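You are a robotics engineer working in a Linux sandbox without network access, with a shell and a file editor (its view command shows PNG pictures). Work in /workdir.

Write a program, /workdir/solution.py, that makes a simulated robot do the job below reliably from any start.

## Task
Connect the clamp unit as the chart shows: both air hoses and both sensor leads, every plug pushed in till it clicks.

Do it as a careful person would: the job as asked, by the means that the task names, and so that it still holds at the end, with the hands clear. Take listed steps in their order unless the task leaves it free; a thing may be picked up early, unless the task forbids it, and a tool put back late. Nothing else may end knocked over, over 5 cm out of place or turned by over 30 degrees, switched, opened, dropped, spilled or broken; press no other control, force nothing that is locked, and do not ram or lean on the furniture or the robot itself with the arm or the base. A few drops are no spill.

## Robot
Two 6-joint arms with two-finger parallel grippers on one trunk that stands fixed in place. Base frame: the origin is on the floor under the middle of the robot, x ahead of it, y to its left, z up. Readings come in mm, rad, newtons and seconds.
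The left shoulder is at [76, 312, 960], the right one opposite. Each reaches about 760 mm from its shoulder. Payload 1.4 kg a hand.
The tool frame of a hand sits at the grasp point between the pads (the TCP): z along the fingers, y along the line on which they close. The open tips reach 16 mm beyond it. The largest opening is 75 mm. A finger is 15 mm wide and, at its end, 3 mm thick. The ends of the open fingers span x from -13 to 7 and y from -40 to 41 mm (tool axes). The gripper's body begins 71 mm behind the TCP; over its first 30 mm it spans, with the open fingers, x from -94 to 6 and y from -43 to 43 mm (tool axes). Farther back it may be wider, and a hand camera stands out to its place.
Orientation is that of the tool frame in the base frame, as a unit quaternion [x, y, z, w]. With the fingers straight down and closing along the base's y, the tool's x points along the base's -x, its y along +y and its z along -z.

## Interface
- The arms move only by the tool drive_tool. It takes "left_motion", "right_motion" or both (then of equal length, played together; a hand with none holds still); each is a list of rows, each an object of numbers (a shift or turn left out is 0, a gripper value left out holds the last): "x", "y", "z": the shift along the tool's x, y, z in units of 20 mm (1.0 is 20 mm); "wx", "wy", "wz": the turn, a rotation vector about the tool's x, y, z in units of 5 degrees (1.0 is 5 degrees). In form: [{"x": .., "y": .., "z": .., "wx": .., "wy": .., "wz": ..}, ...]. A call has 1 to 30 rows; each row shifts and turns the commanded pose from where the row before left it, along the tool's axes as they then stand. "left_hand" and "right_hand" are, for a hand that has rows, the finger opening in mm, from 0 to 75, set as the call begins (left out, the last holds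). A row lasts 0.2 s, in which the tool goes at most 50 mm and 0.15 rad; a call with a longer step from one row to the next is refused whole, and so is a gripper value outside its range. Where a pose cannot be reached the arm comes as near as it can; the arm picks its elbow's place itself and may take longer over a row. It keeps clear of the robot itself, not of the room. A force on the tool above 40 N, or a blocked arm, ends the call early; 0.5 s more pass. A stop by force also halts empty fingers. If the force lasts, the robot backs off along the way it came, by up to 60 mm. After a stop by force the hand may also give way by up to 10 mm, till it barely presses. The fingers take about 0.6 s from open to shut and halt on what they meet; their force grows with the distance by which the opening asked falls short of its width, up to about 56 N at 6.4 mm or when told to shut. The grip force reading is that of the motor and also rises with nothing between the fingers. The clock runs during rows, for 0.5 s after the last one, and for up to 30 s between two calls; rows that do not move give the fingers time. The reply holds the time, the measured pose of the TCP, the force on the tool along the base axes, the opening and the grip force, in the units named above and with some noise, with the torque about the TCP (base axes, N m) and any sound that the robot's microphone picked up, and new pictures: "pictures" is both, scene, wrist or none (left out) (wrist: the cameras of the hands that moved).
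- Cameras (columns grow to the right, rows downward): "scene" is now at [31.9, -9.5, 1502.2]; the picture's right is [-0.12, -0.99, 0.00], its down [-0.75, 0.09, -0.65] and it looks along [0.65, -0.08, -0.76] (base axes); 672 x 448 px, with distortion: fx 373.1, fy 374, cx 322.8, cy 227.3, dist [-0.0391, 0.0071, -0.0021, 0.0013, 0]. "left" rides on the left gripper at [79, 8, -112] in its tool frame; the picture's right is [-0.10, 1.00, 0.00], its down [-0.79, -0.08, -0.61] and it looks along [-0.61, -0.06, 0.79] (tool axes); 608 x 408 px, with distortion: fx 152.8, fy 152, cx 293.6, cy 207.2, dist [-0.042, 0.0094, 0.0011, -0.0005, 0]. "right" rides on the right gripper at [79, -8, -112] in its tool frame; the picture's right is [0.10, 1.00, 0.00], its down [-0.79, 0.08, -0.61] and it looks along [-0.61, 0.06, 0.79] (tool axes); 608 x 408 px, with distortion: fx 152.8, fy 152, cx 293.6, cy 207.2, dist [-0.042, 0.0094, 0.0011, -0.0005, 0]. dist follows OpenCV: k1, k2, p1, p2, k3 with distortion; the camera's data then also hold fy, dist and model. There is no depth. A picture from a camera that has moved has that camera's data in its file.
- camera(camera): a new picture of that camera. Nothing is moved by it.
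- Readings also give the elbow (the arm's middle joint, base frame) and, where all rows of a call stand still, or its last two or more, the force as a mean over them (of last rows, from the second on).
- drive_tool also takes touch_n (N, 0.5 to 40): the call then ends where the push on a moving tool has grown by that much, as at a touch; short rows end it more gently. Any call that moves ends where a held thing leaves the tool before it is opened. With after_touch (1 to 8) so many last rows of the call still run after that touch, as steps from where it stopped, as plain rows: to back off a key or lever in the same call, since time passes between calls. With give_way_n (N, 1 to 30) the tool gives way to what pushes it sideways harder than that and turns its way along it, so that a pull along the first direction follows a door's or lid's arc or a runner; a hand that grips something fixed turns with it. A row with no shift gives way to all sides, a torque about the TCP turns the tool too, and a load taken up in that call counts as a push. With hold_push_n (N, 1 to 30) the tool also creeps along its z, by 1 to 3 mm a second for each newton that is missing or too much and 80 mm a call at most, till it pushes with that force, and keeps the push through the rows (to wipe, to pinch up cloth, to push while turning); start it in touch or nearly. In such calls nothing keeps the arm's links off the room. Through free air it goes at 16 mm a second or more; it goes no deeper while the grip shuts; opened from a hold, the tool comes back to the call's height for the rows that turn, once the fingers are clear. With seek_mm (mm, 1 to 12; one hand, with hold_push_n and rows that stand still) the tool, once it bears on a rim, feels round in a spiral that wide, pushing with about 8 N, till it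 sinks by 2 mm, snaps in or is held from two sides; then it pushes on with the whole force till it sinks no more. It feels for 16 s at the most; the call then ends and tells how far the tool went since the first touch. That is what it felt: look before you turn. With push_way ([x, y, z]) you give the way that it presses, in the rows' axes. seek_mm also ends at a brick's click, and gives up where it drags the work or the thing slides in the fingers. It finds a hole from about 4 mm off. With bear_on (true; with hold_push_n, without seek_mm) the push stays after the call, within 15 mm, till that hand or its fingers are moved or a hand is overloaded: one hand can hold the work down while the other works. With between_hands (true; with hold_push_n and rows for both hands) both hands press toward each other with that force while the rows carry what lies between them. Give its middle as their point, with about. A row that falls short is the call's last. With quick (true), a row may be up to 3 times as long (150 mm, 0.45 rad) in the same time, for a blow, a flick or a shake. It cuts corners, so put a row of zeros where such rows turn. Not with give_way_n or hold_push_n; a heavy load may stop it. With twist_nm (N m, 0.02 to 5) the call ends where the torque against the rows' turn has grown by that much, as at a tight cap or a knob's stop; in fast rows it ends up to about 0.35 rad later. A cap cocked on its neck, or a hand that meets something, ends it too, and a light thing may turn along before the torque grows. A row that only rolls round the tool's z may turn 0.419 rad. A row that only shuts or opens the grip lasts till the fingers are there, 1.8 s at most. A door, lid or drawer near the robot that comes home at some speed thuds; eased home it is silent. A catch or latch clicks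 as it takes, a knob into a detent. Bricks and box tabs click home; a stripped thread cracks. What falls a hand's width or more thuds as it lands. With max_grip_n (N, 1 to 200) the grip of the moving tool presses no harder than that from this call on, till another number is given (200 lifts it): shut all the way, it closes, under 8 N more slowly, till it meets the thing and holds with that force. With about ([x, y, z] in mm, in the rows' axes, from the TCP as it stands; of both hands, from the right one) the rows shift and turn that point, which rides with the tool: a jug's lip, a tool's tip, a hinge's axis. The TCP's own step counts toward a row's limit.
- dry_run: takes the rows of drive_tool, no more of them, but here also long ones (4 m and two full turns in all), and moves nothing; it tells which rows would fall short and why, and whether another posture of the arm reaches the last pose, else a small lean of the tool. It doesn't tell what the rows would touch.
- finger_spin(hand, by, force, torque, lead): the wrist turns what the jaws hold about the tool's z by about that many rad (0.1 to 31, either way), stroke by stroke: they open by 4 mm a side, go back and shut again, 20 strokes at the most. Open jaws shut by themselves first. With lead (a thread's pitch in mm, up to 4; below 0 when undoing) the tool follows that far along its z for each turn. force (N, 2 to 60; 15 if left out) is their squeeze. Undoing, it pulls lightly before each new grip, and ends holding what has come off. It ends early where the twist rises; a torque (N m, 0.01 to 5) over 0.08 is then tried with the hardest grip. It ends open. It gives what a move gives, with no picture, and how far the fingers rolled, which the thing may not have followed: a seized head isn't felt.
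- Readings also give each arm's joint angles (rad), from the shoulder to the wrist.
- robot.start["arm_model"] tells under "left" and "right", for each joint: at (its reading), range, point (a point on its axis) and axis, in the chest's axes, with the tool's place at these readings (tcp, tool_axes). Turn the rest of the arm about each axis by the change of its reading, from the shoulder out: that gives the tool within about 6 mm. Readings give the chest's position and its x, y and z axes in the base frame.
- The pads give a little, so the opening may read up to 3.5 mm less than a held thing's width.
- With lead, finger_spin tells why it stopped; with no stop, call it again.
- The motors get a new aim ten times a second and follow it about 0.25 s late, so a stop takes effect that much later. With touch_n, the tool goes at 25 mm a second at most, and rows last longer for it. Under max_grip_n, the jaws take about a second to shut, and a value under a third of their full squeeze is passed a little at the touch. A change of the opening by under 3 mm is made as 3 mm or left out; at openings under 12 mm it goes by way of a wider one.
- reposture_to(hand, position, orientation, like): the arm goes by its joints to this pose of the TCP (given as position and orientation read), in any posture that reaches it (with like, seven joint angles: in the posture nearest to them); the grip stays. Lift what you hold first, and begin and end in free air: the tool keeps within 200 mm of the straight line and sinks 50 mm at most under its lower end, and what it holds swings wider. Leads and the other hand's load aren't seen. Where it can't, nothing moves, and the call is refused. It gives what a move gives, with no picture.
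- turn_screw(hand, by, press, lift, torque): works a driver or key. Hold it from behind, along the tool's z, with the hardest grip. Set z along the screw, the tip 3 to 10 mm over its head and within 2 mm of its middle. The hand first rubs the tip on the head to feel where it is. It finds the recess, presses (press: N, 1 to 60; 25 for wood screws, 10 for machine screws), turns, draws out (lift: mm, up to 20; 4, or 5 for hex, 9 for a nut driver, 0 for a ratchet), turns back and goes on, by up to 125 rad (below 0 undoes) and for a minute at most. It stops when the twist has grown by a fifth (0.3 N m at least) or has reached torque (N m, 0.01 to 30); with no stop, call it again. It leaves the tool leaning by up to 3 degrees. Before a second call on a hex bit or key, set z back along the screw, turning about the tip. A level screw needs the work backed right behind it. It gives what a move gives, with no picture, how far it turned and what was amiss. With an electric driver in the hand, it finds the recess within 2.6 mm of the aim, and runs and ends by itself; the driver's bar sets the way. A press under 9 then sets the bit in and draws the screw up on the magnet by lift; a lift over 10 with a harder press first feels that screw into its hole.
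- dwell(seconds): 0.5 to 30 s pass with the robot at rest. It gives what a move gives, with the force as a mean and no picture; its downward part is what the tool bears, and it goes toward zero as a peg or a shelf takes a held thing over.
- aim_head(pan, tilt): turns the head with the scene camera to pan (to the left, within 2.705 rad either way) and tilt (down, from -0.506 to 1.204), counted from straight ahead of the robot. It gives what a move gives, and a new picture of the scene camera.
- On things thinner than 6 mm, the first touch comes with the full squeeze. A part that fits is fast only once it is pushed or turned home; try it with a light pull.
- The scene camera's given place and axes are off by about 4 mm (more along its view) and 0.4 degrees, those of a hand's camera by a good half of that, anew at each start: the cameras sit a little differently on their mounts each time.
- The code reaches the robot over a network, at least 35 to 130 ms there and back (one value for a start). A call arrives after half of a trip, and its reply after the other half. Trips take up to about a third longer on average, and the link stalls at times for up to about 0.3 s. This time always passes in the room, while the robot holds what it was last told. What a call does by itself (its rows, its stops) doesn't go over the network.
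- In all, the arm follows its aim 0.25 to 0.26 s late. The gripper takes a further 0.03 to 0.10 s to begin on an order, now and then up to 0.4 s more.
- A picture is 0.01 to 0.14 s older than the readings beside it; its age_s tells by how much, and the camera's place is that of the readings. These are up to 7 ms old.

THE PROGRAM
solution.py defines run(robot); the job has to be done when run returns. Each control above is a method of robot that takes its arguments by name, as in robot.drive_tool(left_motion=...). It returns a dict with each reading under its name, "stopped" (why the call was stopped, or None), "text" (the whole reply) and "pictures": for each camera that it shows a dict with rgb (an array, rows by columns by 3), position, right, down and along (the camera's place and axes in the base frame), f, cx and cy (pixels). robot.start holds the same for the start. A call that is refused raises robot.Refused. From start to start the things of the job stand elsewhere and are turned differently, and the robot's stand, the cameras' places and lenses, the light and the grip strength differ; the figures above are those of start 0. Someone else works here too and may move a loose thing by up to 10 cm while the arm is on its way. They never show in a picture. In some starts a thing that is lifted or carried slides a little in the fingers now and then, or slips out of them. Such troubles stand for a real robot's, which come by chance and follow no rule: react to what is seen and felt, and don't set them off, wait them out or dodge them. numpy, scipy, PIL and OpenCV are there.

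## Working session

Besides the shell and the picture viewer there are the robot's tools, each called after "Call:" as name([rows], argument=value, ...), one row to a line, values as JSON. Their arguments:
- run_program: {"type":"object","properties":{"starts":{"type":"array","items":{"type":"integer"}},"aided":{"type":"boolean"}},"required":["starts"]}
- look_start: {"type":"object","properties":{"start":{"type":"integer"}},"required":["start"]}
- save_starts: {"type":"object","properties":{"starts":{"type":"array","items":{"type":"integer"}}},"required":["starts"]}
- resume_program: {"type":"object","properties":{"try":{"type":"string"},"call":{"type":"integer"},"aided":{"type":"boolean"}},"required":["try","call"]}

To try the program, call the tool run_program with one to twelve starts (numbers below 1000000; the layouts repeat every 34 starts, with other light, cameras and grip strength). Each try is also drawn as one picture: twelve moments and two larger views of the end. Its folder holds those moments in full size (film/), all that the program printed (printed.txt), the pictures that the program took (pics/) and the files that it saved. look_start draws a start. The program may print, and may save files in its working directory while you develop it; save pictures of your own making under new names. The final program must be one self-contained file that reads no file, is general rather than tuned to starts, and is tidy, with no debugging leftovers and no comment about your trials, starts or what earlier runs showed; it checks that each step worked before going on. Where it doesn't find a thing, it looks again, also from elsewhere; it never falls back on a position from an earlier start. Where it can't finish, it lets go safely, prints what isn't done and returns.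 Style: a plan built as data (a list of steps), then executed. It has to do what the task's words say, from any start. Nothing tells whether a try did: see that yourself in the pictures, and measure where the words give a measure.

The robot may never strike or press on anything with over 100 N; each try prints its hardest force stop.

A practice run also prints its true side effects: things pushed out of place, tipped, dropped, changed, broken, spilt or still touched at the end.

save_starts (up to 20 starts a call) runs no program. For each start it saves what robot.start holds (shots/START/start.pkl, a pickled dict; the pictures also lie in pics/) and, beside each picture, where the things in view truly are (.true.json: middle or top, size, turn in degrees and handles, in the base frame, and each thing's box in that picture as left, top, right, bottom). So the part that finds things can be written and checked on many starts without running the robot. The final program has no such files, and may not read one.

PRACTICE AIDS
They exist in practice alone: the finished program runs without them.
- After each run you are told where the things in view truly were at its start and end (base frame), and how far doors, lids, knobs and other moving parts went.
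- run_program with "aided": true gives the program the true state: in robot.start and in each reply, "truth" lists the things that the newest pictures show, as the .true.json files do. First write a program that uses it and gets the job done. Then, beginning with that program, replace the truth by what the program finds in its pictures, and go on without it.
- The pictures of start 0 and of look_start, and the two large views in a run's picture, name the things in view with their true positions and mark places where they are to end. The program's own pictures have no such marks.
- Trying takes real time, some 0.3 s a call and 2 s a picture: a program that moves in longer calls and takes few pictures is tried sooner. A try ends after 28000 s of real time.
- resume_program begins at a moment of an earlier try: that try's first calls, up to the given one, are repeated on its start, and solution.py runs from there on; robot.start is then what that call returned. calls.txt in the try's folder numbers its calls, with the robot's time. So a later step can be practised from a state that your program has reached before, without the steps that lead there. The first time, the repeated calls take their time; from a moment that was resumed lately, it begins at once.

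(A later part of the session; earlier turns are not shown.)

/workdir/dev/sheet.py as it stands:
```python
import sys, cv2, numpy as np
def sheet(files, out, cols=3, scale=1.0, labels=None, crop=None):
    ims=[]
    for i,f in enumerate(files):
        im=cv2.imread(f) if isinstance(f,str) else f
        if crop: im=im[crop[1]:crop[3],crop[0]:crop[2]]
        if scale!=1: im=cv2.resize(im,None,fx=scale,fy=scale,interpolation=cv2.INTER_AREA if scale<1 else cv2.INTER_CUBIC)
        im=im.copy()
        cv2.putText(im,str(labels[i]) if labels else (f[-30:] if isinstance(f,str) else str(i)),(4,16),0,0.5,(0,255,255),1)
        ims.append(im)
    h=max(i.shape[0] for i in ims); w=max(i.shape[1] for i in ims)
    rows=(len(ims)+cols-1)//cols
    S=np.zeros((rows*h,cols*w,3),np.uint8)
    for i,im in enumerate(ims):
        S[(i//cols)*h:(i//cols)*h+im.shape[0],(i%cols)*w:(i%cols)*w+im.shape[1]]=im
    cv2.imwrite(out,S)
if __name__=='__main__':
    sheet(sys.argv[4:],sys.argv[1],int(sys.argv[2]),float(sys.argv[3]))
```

View /workdir/tmp/a.png

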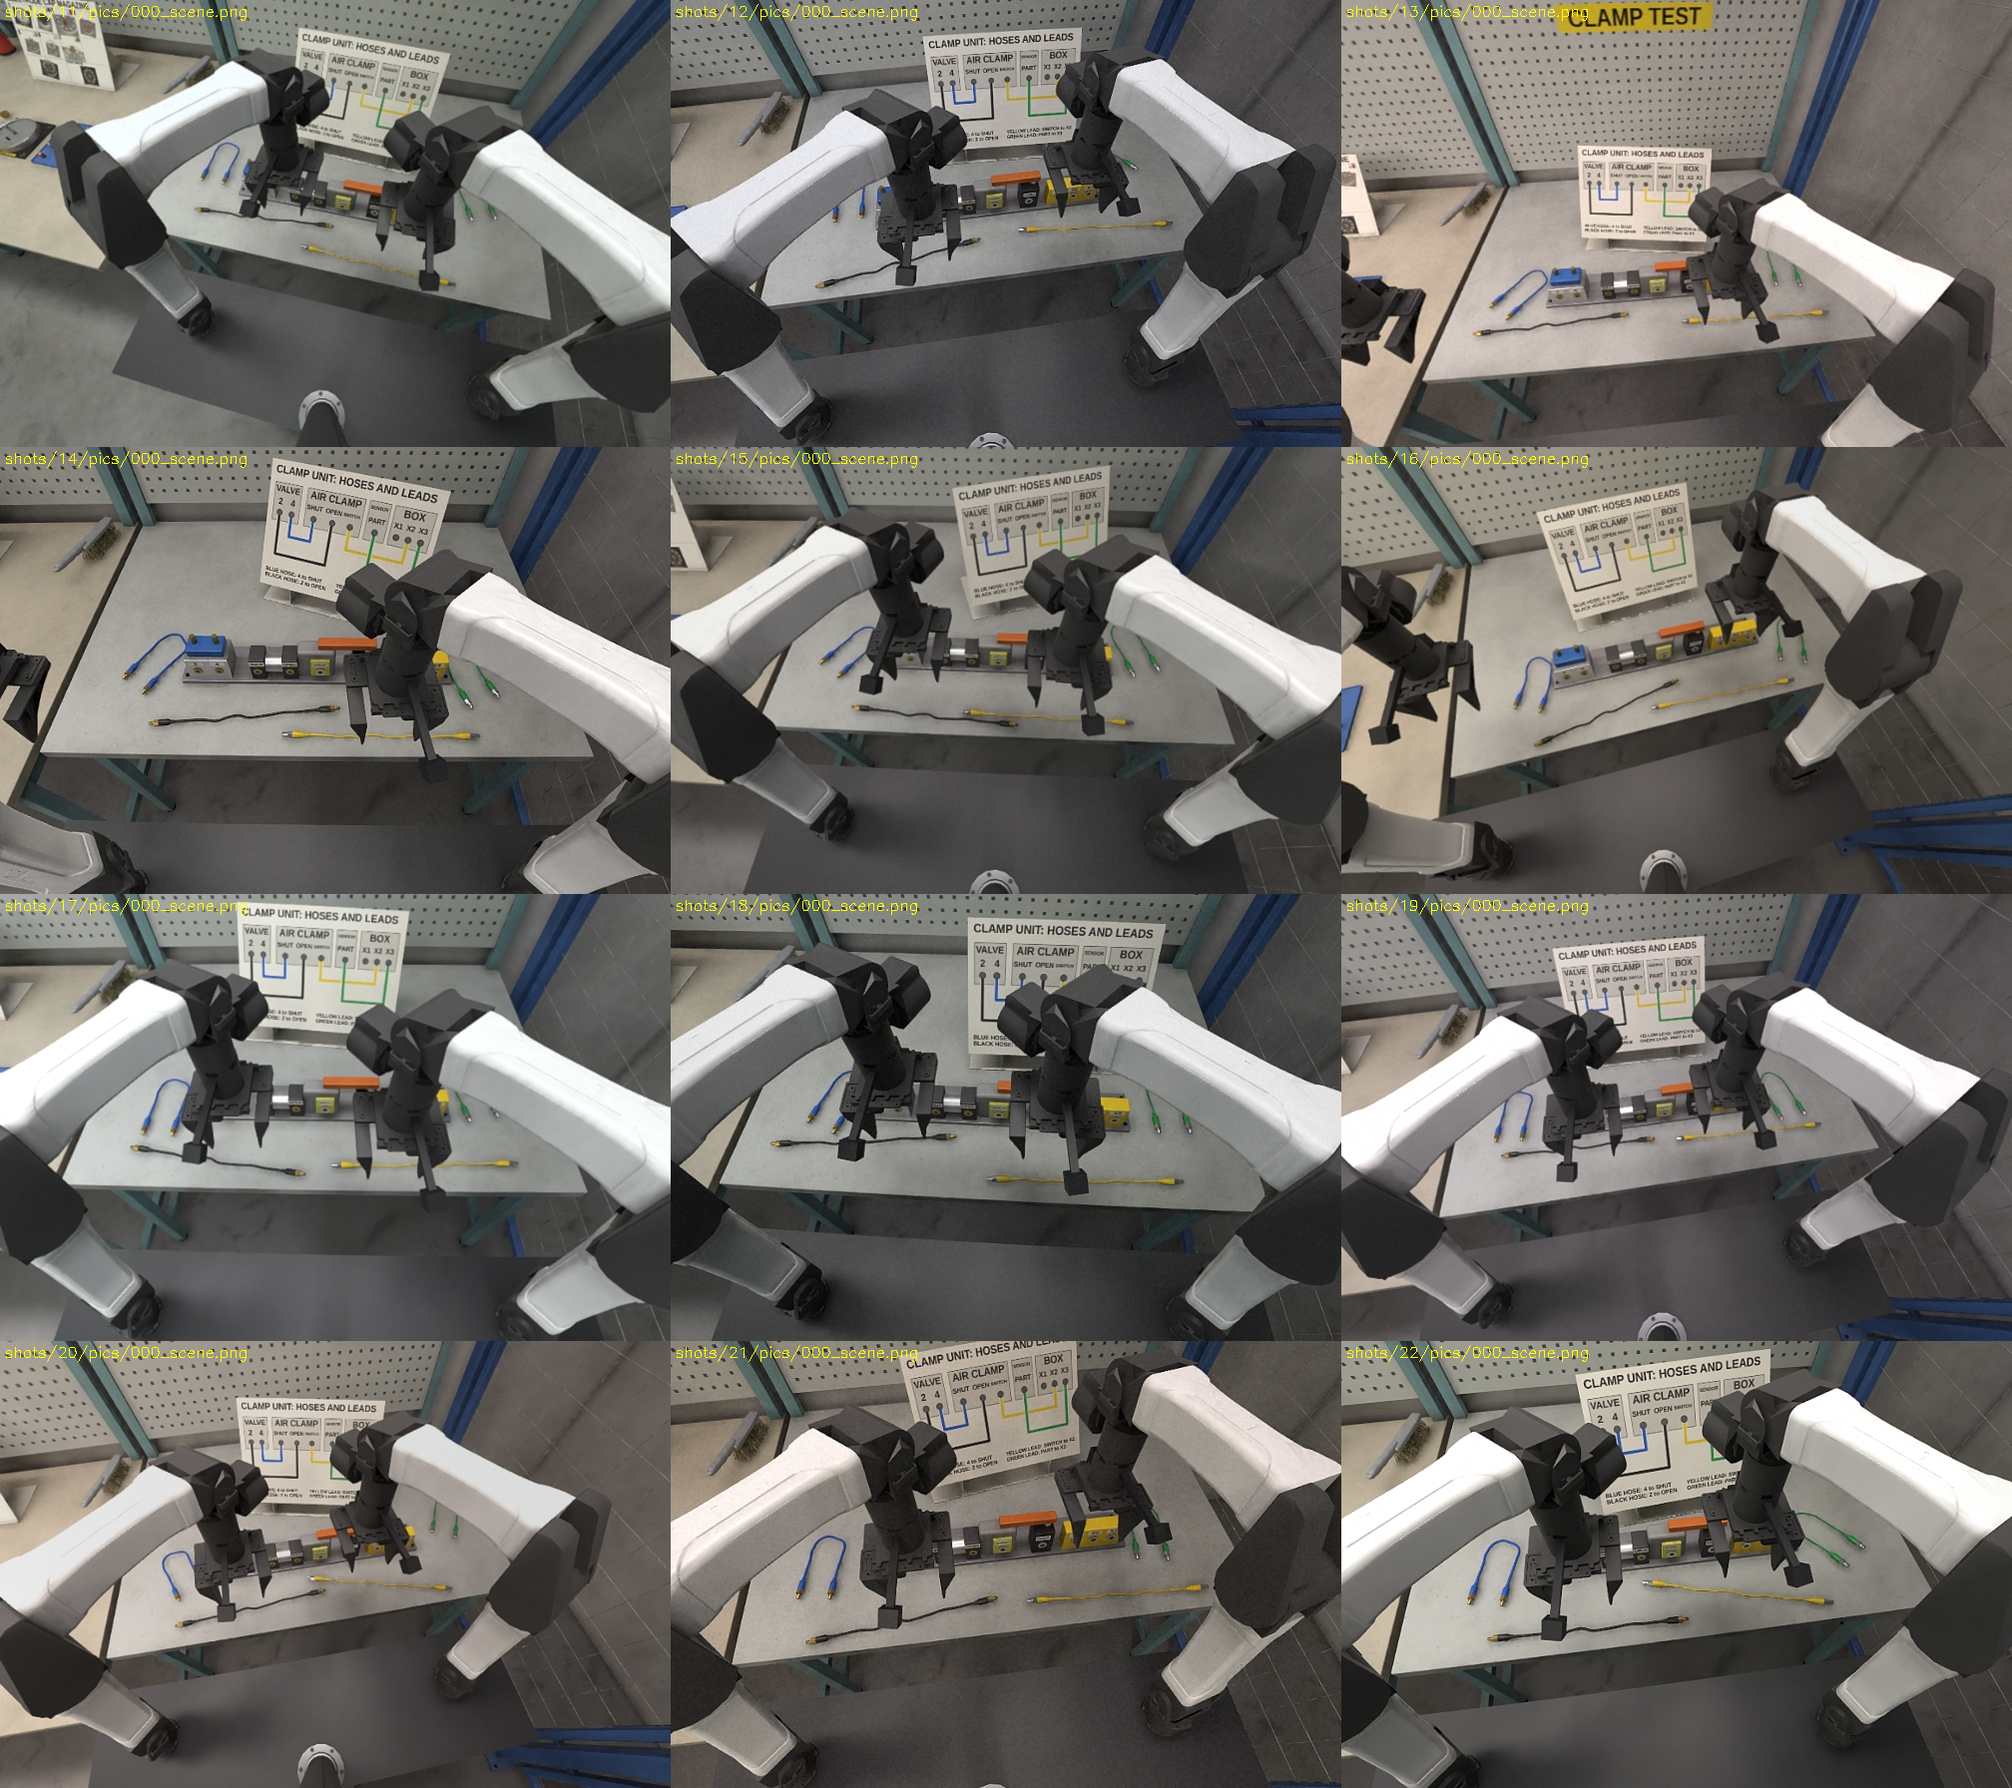

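View /workdir/tmp/b.png

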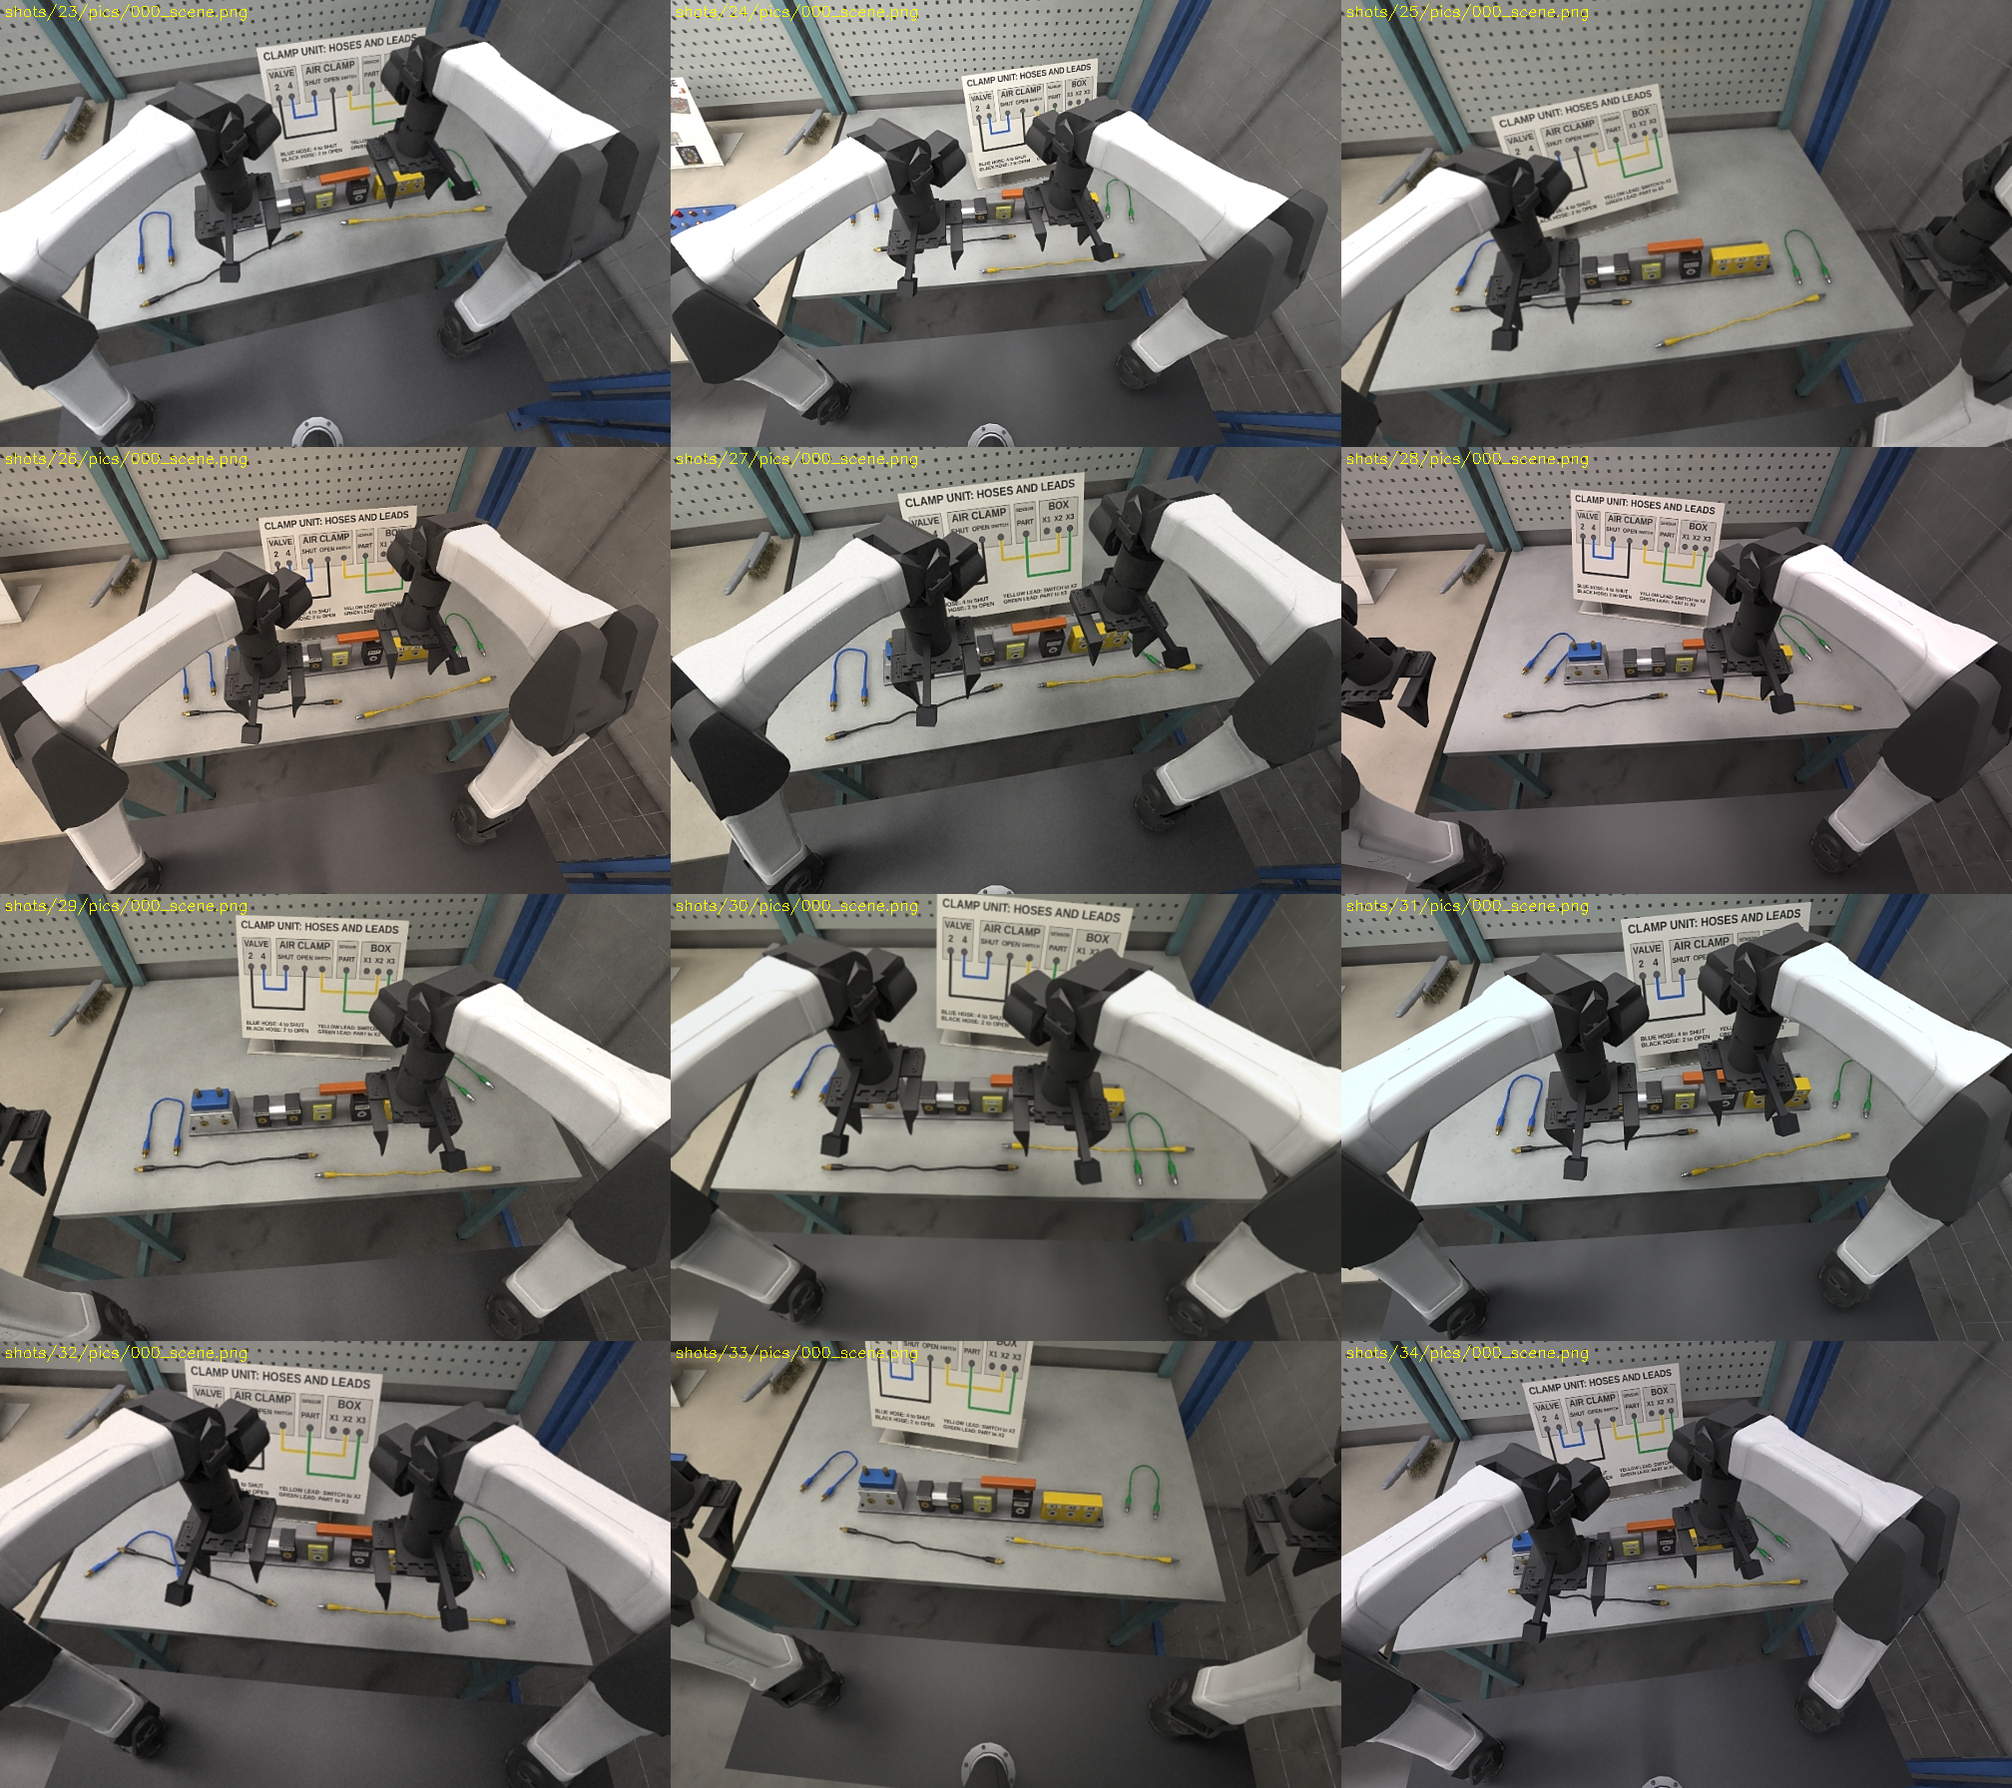

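View /workdir/tmp/c.png

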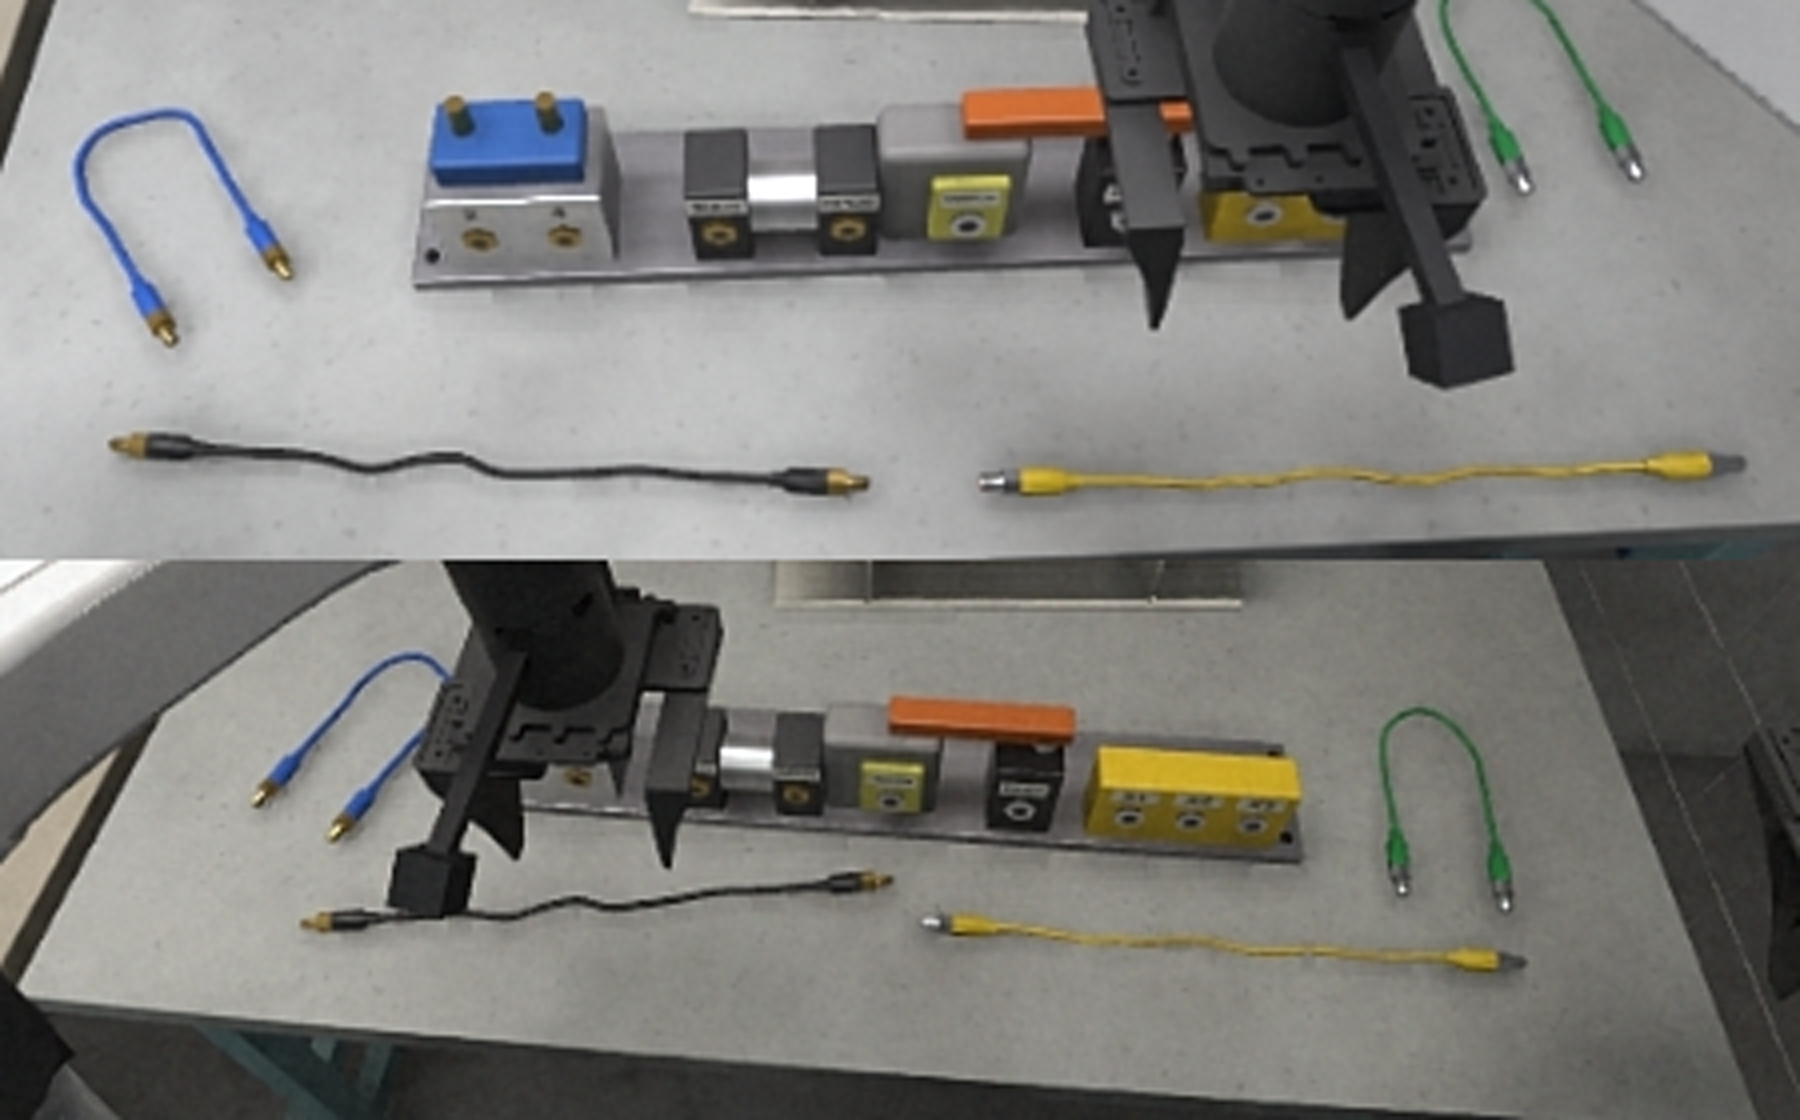

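```bash
cd /workdir; cat > dev/base0.py <<'E'
import numpy as np, cv2, pickle, time
from scipy.spatial.transform import Rotation as Rot
np.set_printoptions(precision=2, suppress=True, linewidth=160)
def rv(v): return Rot.from_rotvec(v).as_matrix()
def lg(R): return Rot.from_matrix(R).as_rotvec()
DOWN=np.diag([-1.,1,-1])
def ori(yaw,tilt,roll=0):
    return rv([0,0,np.radians(yaw)])@rv([np.radians(roll),0,0])@rv([0,-np.radians(tilt),0])@DOWN
class Bot:
    def __init__(s,robot):
        s.r=robot; s.last=robot.start; s.log=[]
        s.cmd={h:s.pose(h) for h in ('left','right')}
    def pose(s,h):
        return np.array(s.last[h+'_position'],float), Rot.from_quat(s.last[h+'_orientation']).as_matrix()
    def call(s,name,**k):
        t=time.time()
        rep=getattr(s.r,name)(**k)
        if 'left_position' in rep or 'right_position' in rep: s.last={**s.last,**rep}
        s.log.append((name,k,{a:b for a,b in rep.items() if a!='pictures'},{h:s.cmd[h] for h in s.cmd}))
        s.dt=time.time()-t
        return rep
    def rows(s,h,p,R,step=30,turn=0.12,n=None):
        p0,R0=s.cmd[h]; w=lg(R0.T@R)
        n=n or int(max(1,np.ceil(np.linalg.norm(p-p0)/step),np.ceil(np.linalg.norm(w)/turn)))
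        out=[]
        for i in range(n):
            Ri=R0@rv(w*i/n); d=Ri.T@(p-p0)/n/20; ww=w/n/np.radians(5)
            out.append(dict(x=float(d[0]),y=float(d[1]),z=float(d[2]),wx=float(ww[0]),wy=float(ww[1]),wz=float(ww[2])))
        return out
    def go(s,h,p,R=None,hand=None,still=0,step=30,n=None,**k):
        p=np.array(p,float); R=s.cmd[h][1] if R is None else R
        rows=s.rows(h,p,R,step,n=n)+[dict(x=0.)]*still
        k[h+'_motion']=rows
        if hand is not None: k[h+'_hand']=hand
        s.cmd[h]=(p,R)
        rep=s.call('drive_tool',**k)
        s.show(h,rep); return rep
    def show(s,h,rep):
        p,R=s.pose(h); pc,Rc=s.cmd[h]
        print(len(s.log),h,'t',rep['time_s'],'real %.1f'%s.dt,'cmd',pc,'err',p-pc,'rot',np.degrees(lg(R@Rc.T)),'F',rep[h+'_contact_force'],'w',rep[h+'_width'],'q',rep[h+'_joint angles'],rep['stopped'] or '')
    def save(s): pickle.dump(s.log,open('log.pkl','wb'))
E
cat dev/base0.py > solution.py; cat >> solution.py <<'E'
def run(robot):
    b=Bot(robot)
    try:
        r=b.go('left',b.cmd['left'][0],still=2); print(r['text']); print(r.keys())
        r=b.go('left',b.cmd['left'][0],still=2)
        b.go('right',[230,-470,1000],ori(0,0))
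        b.go('left',[230,470,1000],ori(0,0))
        r=b.call('camera',camera='scene'); print(r['text'], r.keys(), b.dt)
        for x,y,z,yaw,t in [(400,230,900,0,25),(400,230,830,0,25),(430,230,800,0,25),(430,100,800,0,25),(430,100,800,0,10),(430,100,820,0,40),(400,0,850,0,25),(380,0,850,-90,25),(380,330,850,90,25),(380,330,800,90,25),(420,400,850,0,25),(250,470,1000,0,0)]:
            b.go('left',[x,y,z],ori(yaw,t),hand=30,still=1,pictures='wrist')
        for x,y,z,yaw,t in [(400,-300,900,0,25),(400,-300,830,0,25),(430,-300,800,0,25),(430,-150,800,0,25),(430,-50,800,0,25),(400,-150,850,0,25),(350,-130,820,90,25),(350,-480,820,-90,25)]:
            b.go('right',[x,y,z],ori(yaw,t),hand=30,still=1,pictures='both' if y==-150 else 'wrist')
        r=robot.dry_run(right_motion=[dict(z=30.)]); print(r['text'], r.keys())
    finally: b.save()
E
```

```text
(no output)
```

Call:
run_program(starts=[5], aided=true)

```text
start 5: the program ran to its end; ended at 57 s after 26 calls; force stops 0; side effects: none; picture: runs/004_start5/film.png
truly, at the start (base frame, mm): blue air hose middle [553.0, 425.0, 744.0]; blue hose plug middle [452.0, 401.0, 747.0], turned -55.0 degrees; blue hose plug middle [495.0, 339.0, 747.0], turned -55.0 degrees; black air hose middle [344.0, 190.0, 744.0]; black hose plug middle [362.0, 379.0, 747.0], turned -5.0 degrees; black hose plug middle [327.0, 2.0, 747.0], turned -5.0 degrees; yellow sensor lead middle [318.0, -306.0, 744.0]; yellow sensor plug middle [322.0, -116.0, 747.0], turned -1.0 degrees; yellow sensor plug middle [314.0, -495.0, 747.0], turned -1.0 degrees; green sensor lead middle [631.0, -476.0, 744.0]; green sensor plug middle [530.0, -448.0, 747.0], turned -84.0 degrees; green sensor plug middle [538.0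, -524.0, 747.0], turned -84.0 degrees
truly, at the end (base frame, mm): blue air hose middle [553.0, 425.0, 744.0]; blue hose plug middle [452.0, 401.0, 747.0], turned -55.0 degrees; blue hose plug middle [495.0, 339.0, 747.0], turned -55.0 degrees; black air hose middle [344.0, 190.0, 744.0]; black hose plug middle [362.0, 379.0, 747.0], turned -5.0 degrees; black hose plug middle [327.0, 2.0, 747.0], turned -5.0 degrees; yellow sensor lead middle [318.0, -306.0, 744.0]; yellow sensor plug middle [322.0, -116.0, 747.0], turned -1.0 degrees; yellow sensor plug middle [314.0, -495.0, 747.0], turned -1.0 degrees; green sensor lead middle [631.0, -476.0, 744.0]; green sensor plug middle [530.0, -448.0, 747.0], turned -84.0 degrees; green sensor plug middle [538.0, -524.0, 747.0], turned -84.0 degrees
-0.2] w 30.0 q [0.77, 0.604, 0.0, 1.557, 0.642, 1.874, 0.709] 
13 left t 22.6 real 3.3 cmd [380.   0. 850.] err [1.3 0.6 1.5] rot [-0.32 -0.49  0.77] F [-2.7, 0.8, -0.3] w 30.0 q [0.698, 0.56, 0.0, 1.627, 0.649, 1.248, -0.81] 
14 left t 28.9 real 5.9 cmd [380. 330. 850.] err [ 0.8 -1.7 -0.1] rot [-0.6   0.04 -0.57] F [-1.8, 1.3, -0.5] w 30.0 q [0.0, 0.298, 0.0, 2.004, 0.834, 1.997, 1.56] 
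15 left t 30.1 real 2.4 cmd [380. 330. 800.] err [-1.2 -1.  -0.3] rot [-0.58  0.66 -0.35] F [0.2, 1.0, 0.7] w 30.0 q [-0.002, 0.408, 0.0, 2.082, 0.656, 1.997, 1.562] 
16 left t 33.7 real 3.8 cmd [420. 400. 850.] err [1.7 1.  0.9] rot [ 0.16 -0.18  0.86] F [-1.6, -0.9, 0.5] w 30.0 q [-0.295, 0.291, 0.0, 2.039, 0.386, 1.456, -0.255] 
17 left t 36.3 real 3.5 cmd [ 250.  470. 1000.] err [ 2.2  0.5 -1.8] rot [-0.57 -0.34  0.23] F [0.2, -0.1, -1.0] w 30.0 q [-0.632, 0.075, 0.0, 1.674, 1.393, 1.559, -0.628] 
18 right t 38.9 real 4.2 cmd [ 400. -300.  900.] err [-3.1  1.3 -0.1] rot [0.27 0.4  0.88] F [0.7, 0.0, 0.8] w 30.4 q [0.0, 0.077, 0.0, 2.084, 0.552, 1.559, -0.012] 
19 right t 40.4 real 2.3 cmd [ 400. -300.  830.] err [-2.2  1.6 -0.7] rot [0.3  0.51 0.77] F [0.0, -0.2, 0.8] w 30.4 q [0.002, 0.216, 0.0, 2.239, 0.258, 1.562, -0.009] 
20 right t 41.6 real 2.0 cmd [ 430. -300.  800.] err [-2.2  1.4 -1.7] rot [0.3  0.51 0.77] F [-2.7, -0.7, 0.8] w 30.4 q [0.002, 0.391, 0.0, 2.154, 0.169, 1.562, -0.009] 
21 right t 43.4 real 3.7 cmd [ 430. -150.  800.] err [1.2 3.6 2.7] rot [ 0.61 -0.43  0.96] F [-1.6, 0.1, 0.7] w 30.4 q [0.419, 0.482, 0.0, 1.988, 0.255, 1.731, 0.37] 
22 right t 45.1 real 2.8 cmd [430. -50. 800.] err [1.6 1.8 2.5] rot [ 0.72 -0.29  0.98] F [-1.5, -2.2, 0.7] w 30.4 q [0.632, 0.646, 0.0, 1.707, 0.415, 1.81, 0.572] 
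23 right t 46.7 real 3.3 cmd [ 400. -150.  850.] err [-0.4  0.2 -0.7] rot [-0.1   0.04 -0.61] F [1.7, 1.5, -0.1] w 30.4 q [0.454, 0.295, 0.0, 2.039, 0.414, 1.763, 0.426] 
24 right t 50.3 real 3.9 cmd [ 350. -130.  820.] err [ 1.9 -1.2  1.1] rot [ 0.   -0.65 -0.81] F [-1.1, -0.8, 0.2] w 30.4 q [0.445, 0.314, 0.0, 2.128, 0.489, 1.187, -1.072] 
25 right t 56.5 real 5.9 cmd [ 350. -480.  820.] err [2.7 1.  0.3] rot [ 0.43 -0.66  1.14] F [-0.7, 0.1, -0.4] w 30.4 q [-0.476, 0.332, 0.0, 2.105, 0.483, 1.941, 1.037] 
right hand would fall short: row 1 (row 1: joint 2 at its end (1 is at the shoulder); short by 148.0 mm and 0.0 rad; no clear posture reaches the last pose from here) dict_keys(['stopped', 'text', 'right hand would fall short', 'truth', 'pictures'])
```

```bash
cd /workdir/runs/004_start5; ls . pics film; head -c 5000 printed.txt; cat calls.txt | head -30
```

```text
.:
calls.txt
film
film.png
log.pkl
pics
printed.txt
solution.py

film:
00_0s.png
01_5s.png
02_7s.png
03_12s.png
04_17s.png
05_23s.png
06_36s.png
07_42s.png
08_43s.png
09_47s.png
10_57s.png
11_57s.png

pics:
000_left.json
000_left.png
000_right.json
000_right.png
000_scene.json
000_scene.png
006_scene.json
006_scene.png
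007_left.json
007_left.png
008_left.json
008_left.png
009_left.json
009_left.png
011_left.json
011_left.png
012_left.json
012_left.png
013_left.json
013_left.png
015_left.json
015_left.png
016_left.json
016_left.png
018_left.json
018_left.png
020_left.json
020_left.png
021_left.json
021_left.png
022_left.json
022_left.png
024_right.json
024_right.png
025_right.json
025_right.png
026_right.json
026_right.png
028_right.json
028_right.png
028_scene.json
028_scene.png
029_right.json
029_right.png
030_right.json
030_right.png
030_scene.json
030_scene.png
031_right.json
031_right.png
032_right.json
032_right.png
1 left t 1.2 real 0.9 cmd [ 282.2  423.8 1014.1] err [-0.2  0.1  0. ] rot [-0.    0.11  0.  ] F [0.9, -0.1, 0.3] w 75.0 q [-0.433, 0.098, 0.0, 1.59, 1.463, 1.578, -0.422] 
time_s: 1.2
left_position: [282.0, 423.9, 1014.1]
left_orientation: [-0.005, 1.0, 0.002, -0.006]
left_contact_force: [0.9, -0.1, 0.3]
left_mean force: [0.2, 0.04, -0.04]
left_wrist_torque: [0.0, 0.0, 0.0]
left_width: 75.0
left_gripper_force: 0.0
left_joint angles: [-0.433, 0.098, 0.0, 1.59, 1.463, 1.578, -0.422]
left_elbow: [101.1, 319.1, 1223.1]
right_position: [288.3, -171.0, 1015.1]
right_orientation: [-0.005, 1.0, -0.001, 0.003]
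right_contact_force: [-0.3, -1.1, 0.3]
right_mean force: [0.08, 0.02, -0.09]
right_wrist_torque: [-0.03, 0.02, -0.01]
right_width: 75.0
right_gripper_force: 0.1
right_joint angles: [0.445, 0.113, 0.0, 1.564, 1.457, 1.574, 0.436]
right_elbow: [105.0, -277.9, 1222.2]
left joints allow a turn about the tool's z of: [1.571, -2.618]
chest position: [-0.0, -0.2, 960.1]
chest axes: [[1.0, 0.0, 0.0], [0.0, 1.0, 0.0], [0.0, 0.0, 1.0]]
head pan, tilt: [-0.033, 1.035]
dict_keys(['stopped', 'text', 'time_s', 'left_position', 'left_orientation', 'left_contact_force', 'left_mean force', 'left_wrist_torque', 'left_width', 'left_gripper_force', 'left_joint angles', 'left_elbow', 'right_position', 'right_orientation', 'right_contact_force', 'right_mean force', 'right_wrist_torque', 'right_width', 'right_gripper_force', 'right_joint angles', 'right_elbow', "left joints allow a turn about the tool's z of", 'chest position', 'chest axes', 'head pan, tilt', 'truth', 'pictures'])
2 left t 2.4 real 0.8 cmd [ 282.2  423.8 1014.1] err [-0.2  0.1  0. ] rot [-0.    0.11  0.  ] F [0.0, 0.6, 0.3] w 75.0 q [-0.433, 0.098, 0.0, 1.59, 1.463, 1.578, -0.422] 
3 right t 5.2 real 2.0 cmd [ 230. -470. 1000.] err [0.7 1.8 0. ] rot [-0.11  0.46 -1.38] F [-1.2, -0.5, -1.3] w 75.0 q [-0.663, 0.012, 0.0, 1.737, 1.4, 1.576, -0.641] 
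4 left t 6.5 real 2.0 cmd [ 230.  470. 1000.] err [-2.7 -0.6 -0.1] rot [0.   0.92 1.03] F [2.0, 1.0, 1.1] w 75.0 q [-0.674, 0.009, 0.0, 1.74, 1.405, 1.58, -0.654] 
taken dict_keys(['stopped', 'text', 'taken', 'truth', 'pictures']) 1.351048469543457
6 left t 9.7 real 3.9 cmd [400. 230. 900.] err [-4.1 -0.3 -0.6] rot [-0.03  0.76 -0.94] F [-1.5, 0.9, -0.4] w 30.0 q [0.223, 0.106, 0.0, 2.051, 0.567, 1.653, 0.188] 
7 left t 11.1 real 2.1 cmd [400. 230. 830.] err [-3.3  0.2  0.8] rot [-0.12  0.76 -0.5 ] F [-0.3, -0.6, 0.7] w 30.0 q [0.22, 0.237, 0.0, 2.203, 0.284, 1.655, 0.195] 
8 left t 12.3 real 1.7 cmd [430. 230. 800.] err [-3.3  0.6 -0.6] rot [-0.24  0.63  0.53] F [-1.9, 0.6, 0.9] w 30.0 q [0.201, 0.408, 0.0, 2.119, 0.195, 1.655, 0.194] 
9 left t 14.1 real 2.8 cmd [430. 100. 800.] err [ 0.5 -2.7  0.6] rot [-0.63 -0.18 -0.84] F [-1.4, 2.0, 0.7] w 30.0 q [0.532, 0.56, 0.0, 1.866, 0.325, 1.775, 0.482] 
10 left t 15.6 real 2.3 cmd [430. 100. 800.] err [ 4.  -2.1  3.9] rot [-0.13 -1.48  0.22] F [-3.9, -1.1, 5.2] w 29.9 q [0.483, 0.717, 0.0, 1.546, 0.698, 1.662, 0.48] 
11 left t 17.4 real 2.8 cmd [430. 100. 820.] err [-4.5  0.6 -2.3] rot [ 0.04  1.46 -0.11] F [2.1, -1.1, -1.2] w 30.0 q [0.592, 0.412, 0.0, 2.114, 0.031, 1.925, 0.483] 
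12 left t 19.0 real 2.7 cmd [400.   0. 850.] err [ 2.8 -0.8  2.3] rot [-0.12 -0.88 -0.5 ] F [-1.8, 3.3, -0.2] w 30.0 q [0.77, 0.604, 0.0, 1.557, 0.642, 1.874, 0.709] 
13 left t 22.6 real 3.3 cmd [380.   0. 850.] err [1.3 0.6 1.5] rot [-0.32 -0.49  0.77] F [-2.7, 0.8, -0.3] w 30.0 q [0.698, 0.56, 0.0, 1.627, 0.649, 1.248, -0.81] 
14 left t 28.9 real 5.9 cmd [380. 330. 850.] err [ 0.8 -1.7 -0.1] rot [-0.6   0.04 -0.57] F [-1.8, 1.3, -0.5] w 30.0 q [0.0, 0.298, 0.0, 2.004, 0.834, 1.997, 1.56] 
15 left t 30.1 real 2.4 cmd [380. 330. 800.] err [-1.2 -1.  -0.3] rot [-0.58  0.66 -0.35] F [0.2, 1.0, 0.7] w 30.0 q [-0.002, 0.408, 0.0, 2.082, 0.656, 1.997, 1.562] 
16 left t 33.7 real 3.8 cmd [420. 400. 850.] err [1.7 1.  0.9] rot [ 0.16 -0.18  0.86] F [-1.6, -0.9, 0.5] w 30.0 q [-0.295, 0.291, 0.0, 2.039, 0.386, 1.456, -0.255] 
17 left t 36.3 real 3.5 cmd [ 250.  470. 1000.] err [ 2.2  0.5 -1.8] rot [-0.57 -0.34  0.23] F [0.2, -0.1, -1.0] w 30.0 q [-0.632, 0.075, 0.0, 1.674, 1.393, 1.559, -0.628] 
18 right t 38.9 real 4.2 cmd [ 400. -300.  900.] err [-3.1  1.3 -0.1] rot [0.27 0.4  0.88] F [0.7, 0.0, 0.8] w 30.4 q [0.0, 0.077, 0.0, 2.084, 0.552, 1.559, -0.012] 
19 right t 40.4 real 2.3 cmd [ 400. -300.  830.] err [-2.2  1.6 -0.7] rot [0.3  0.51 0.77] F [0.0, -0.2, 0.8] w 30.4 q [0.002, 0.216, 0.0, 2.239, 0.258, 1.562, -0.009] 
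20 right t 41.6 real 2.0 cmd [ 430. -300.  800.] err [-2.2  1.4 -1.7] rot [0.3  0.51 0.77] F [-2.7, -0.7, 0.8] w 30.4 q [0.002, 0.391, 0.0, 2.154, 0.169, 1.562, -0.009] 
21 right t 43.4 real 3.7 cmd [ 430. -150.  800.] err [1.2 3.6 2.7] rot [ 0.61 -0.43  0.96] F [-1.6, 0.1, 0.7] w 30.4 q [0.419, 0.482, 0.0, 1.988, 0.255, 1.731, 0.37] 
22 right t 45.1 real 2.8 cmd [430. -50. 800.] err [1.6 1.8 2.5] rot [ 0.72 -0.29  0.98] F [-1.5, -2.2, 0.7] w 30.4 q [0.632, 0.646, 0.0, 1.707, 0.415, 1.81, 1 1.2 s drive_tool
2 2.4 s drive_tool
3 5.2 s drive_tool
4 6.5 s drive_tool
5 6.6 s camera
6 9.7 s drive_tool
7 11.1 s drive_tool
8 12.3 s drive_tool
9 14.1 s drive_tool
10 15.6 s drive_tool
11 17.4 s drive_tool
12 19.0 s drive_tool
13 22.6 s drive_tool
14 28.9 s drive_tool
15 30.1 s drive_tool
16 33.7 s drive_tool
17 36.3 s drive_tool
18 38.9 s drive_tool
19 40.4 s drive_tool
20 41.6 s drive_tool
21 43.4 s drive_tool
22 45.1 s drive_tool
23 46.7 s drive_tool
24 50.3 s drive_tool
25 56.5 s drive_tool
26 56.7 s dry_run
```

View /workdir/runs/004_start5/film.png

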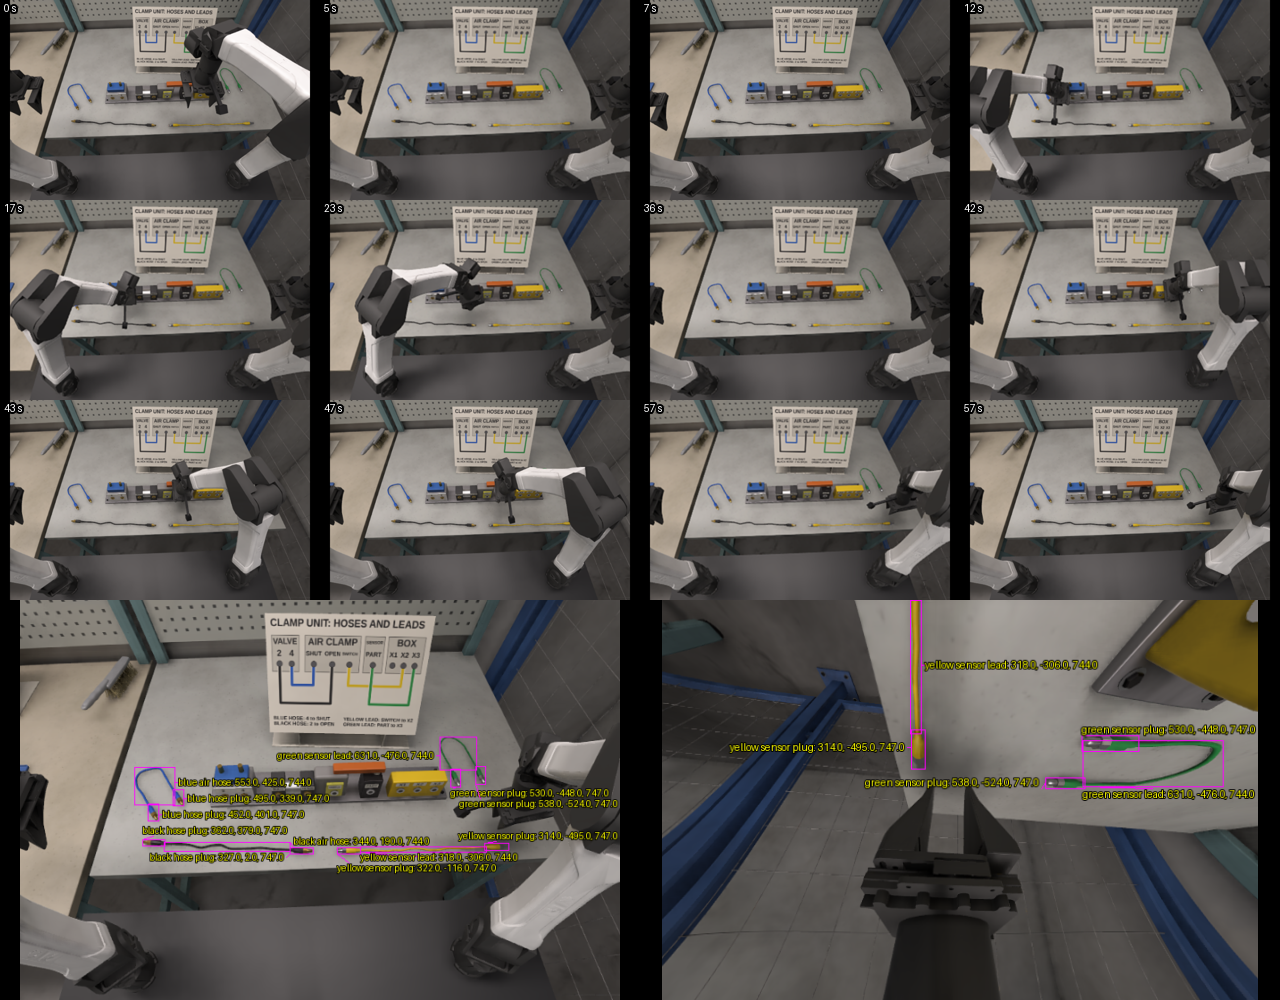

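```bash
cd /workdir; python3 - <<'E'
import sys; sys.path.insert(0,'dev')
from sheet import sheet
import glob,cv2
f=sorted(glob.glob('runs/004_start5/pics/0*_left.png'))[1:]
sheet([cv2.rotate(cv2.imread(x),cv2.ROTATE_180) for x in f],'tmp/a.png',3,1,labels=[x[-12:] for x in f])
f=sorted(glob.glob('runs/004_start5/pics/0*_right.png'))[1:]
sheet([cv2.rotate(cv2.imread(x),cv2.ROTATE_180) for x in f],'tmp/b.png',3,1,labels=[x[-12:] for x in f])
E
```

```text
(no output)
```

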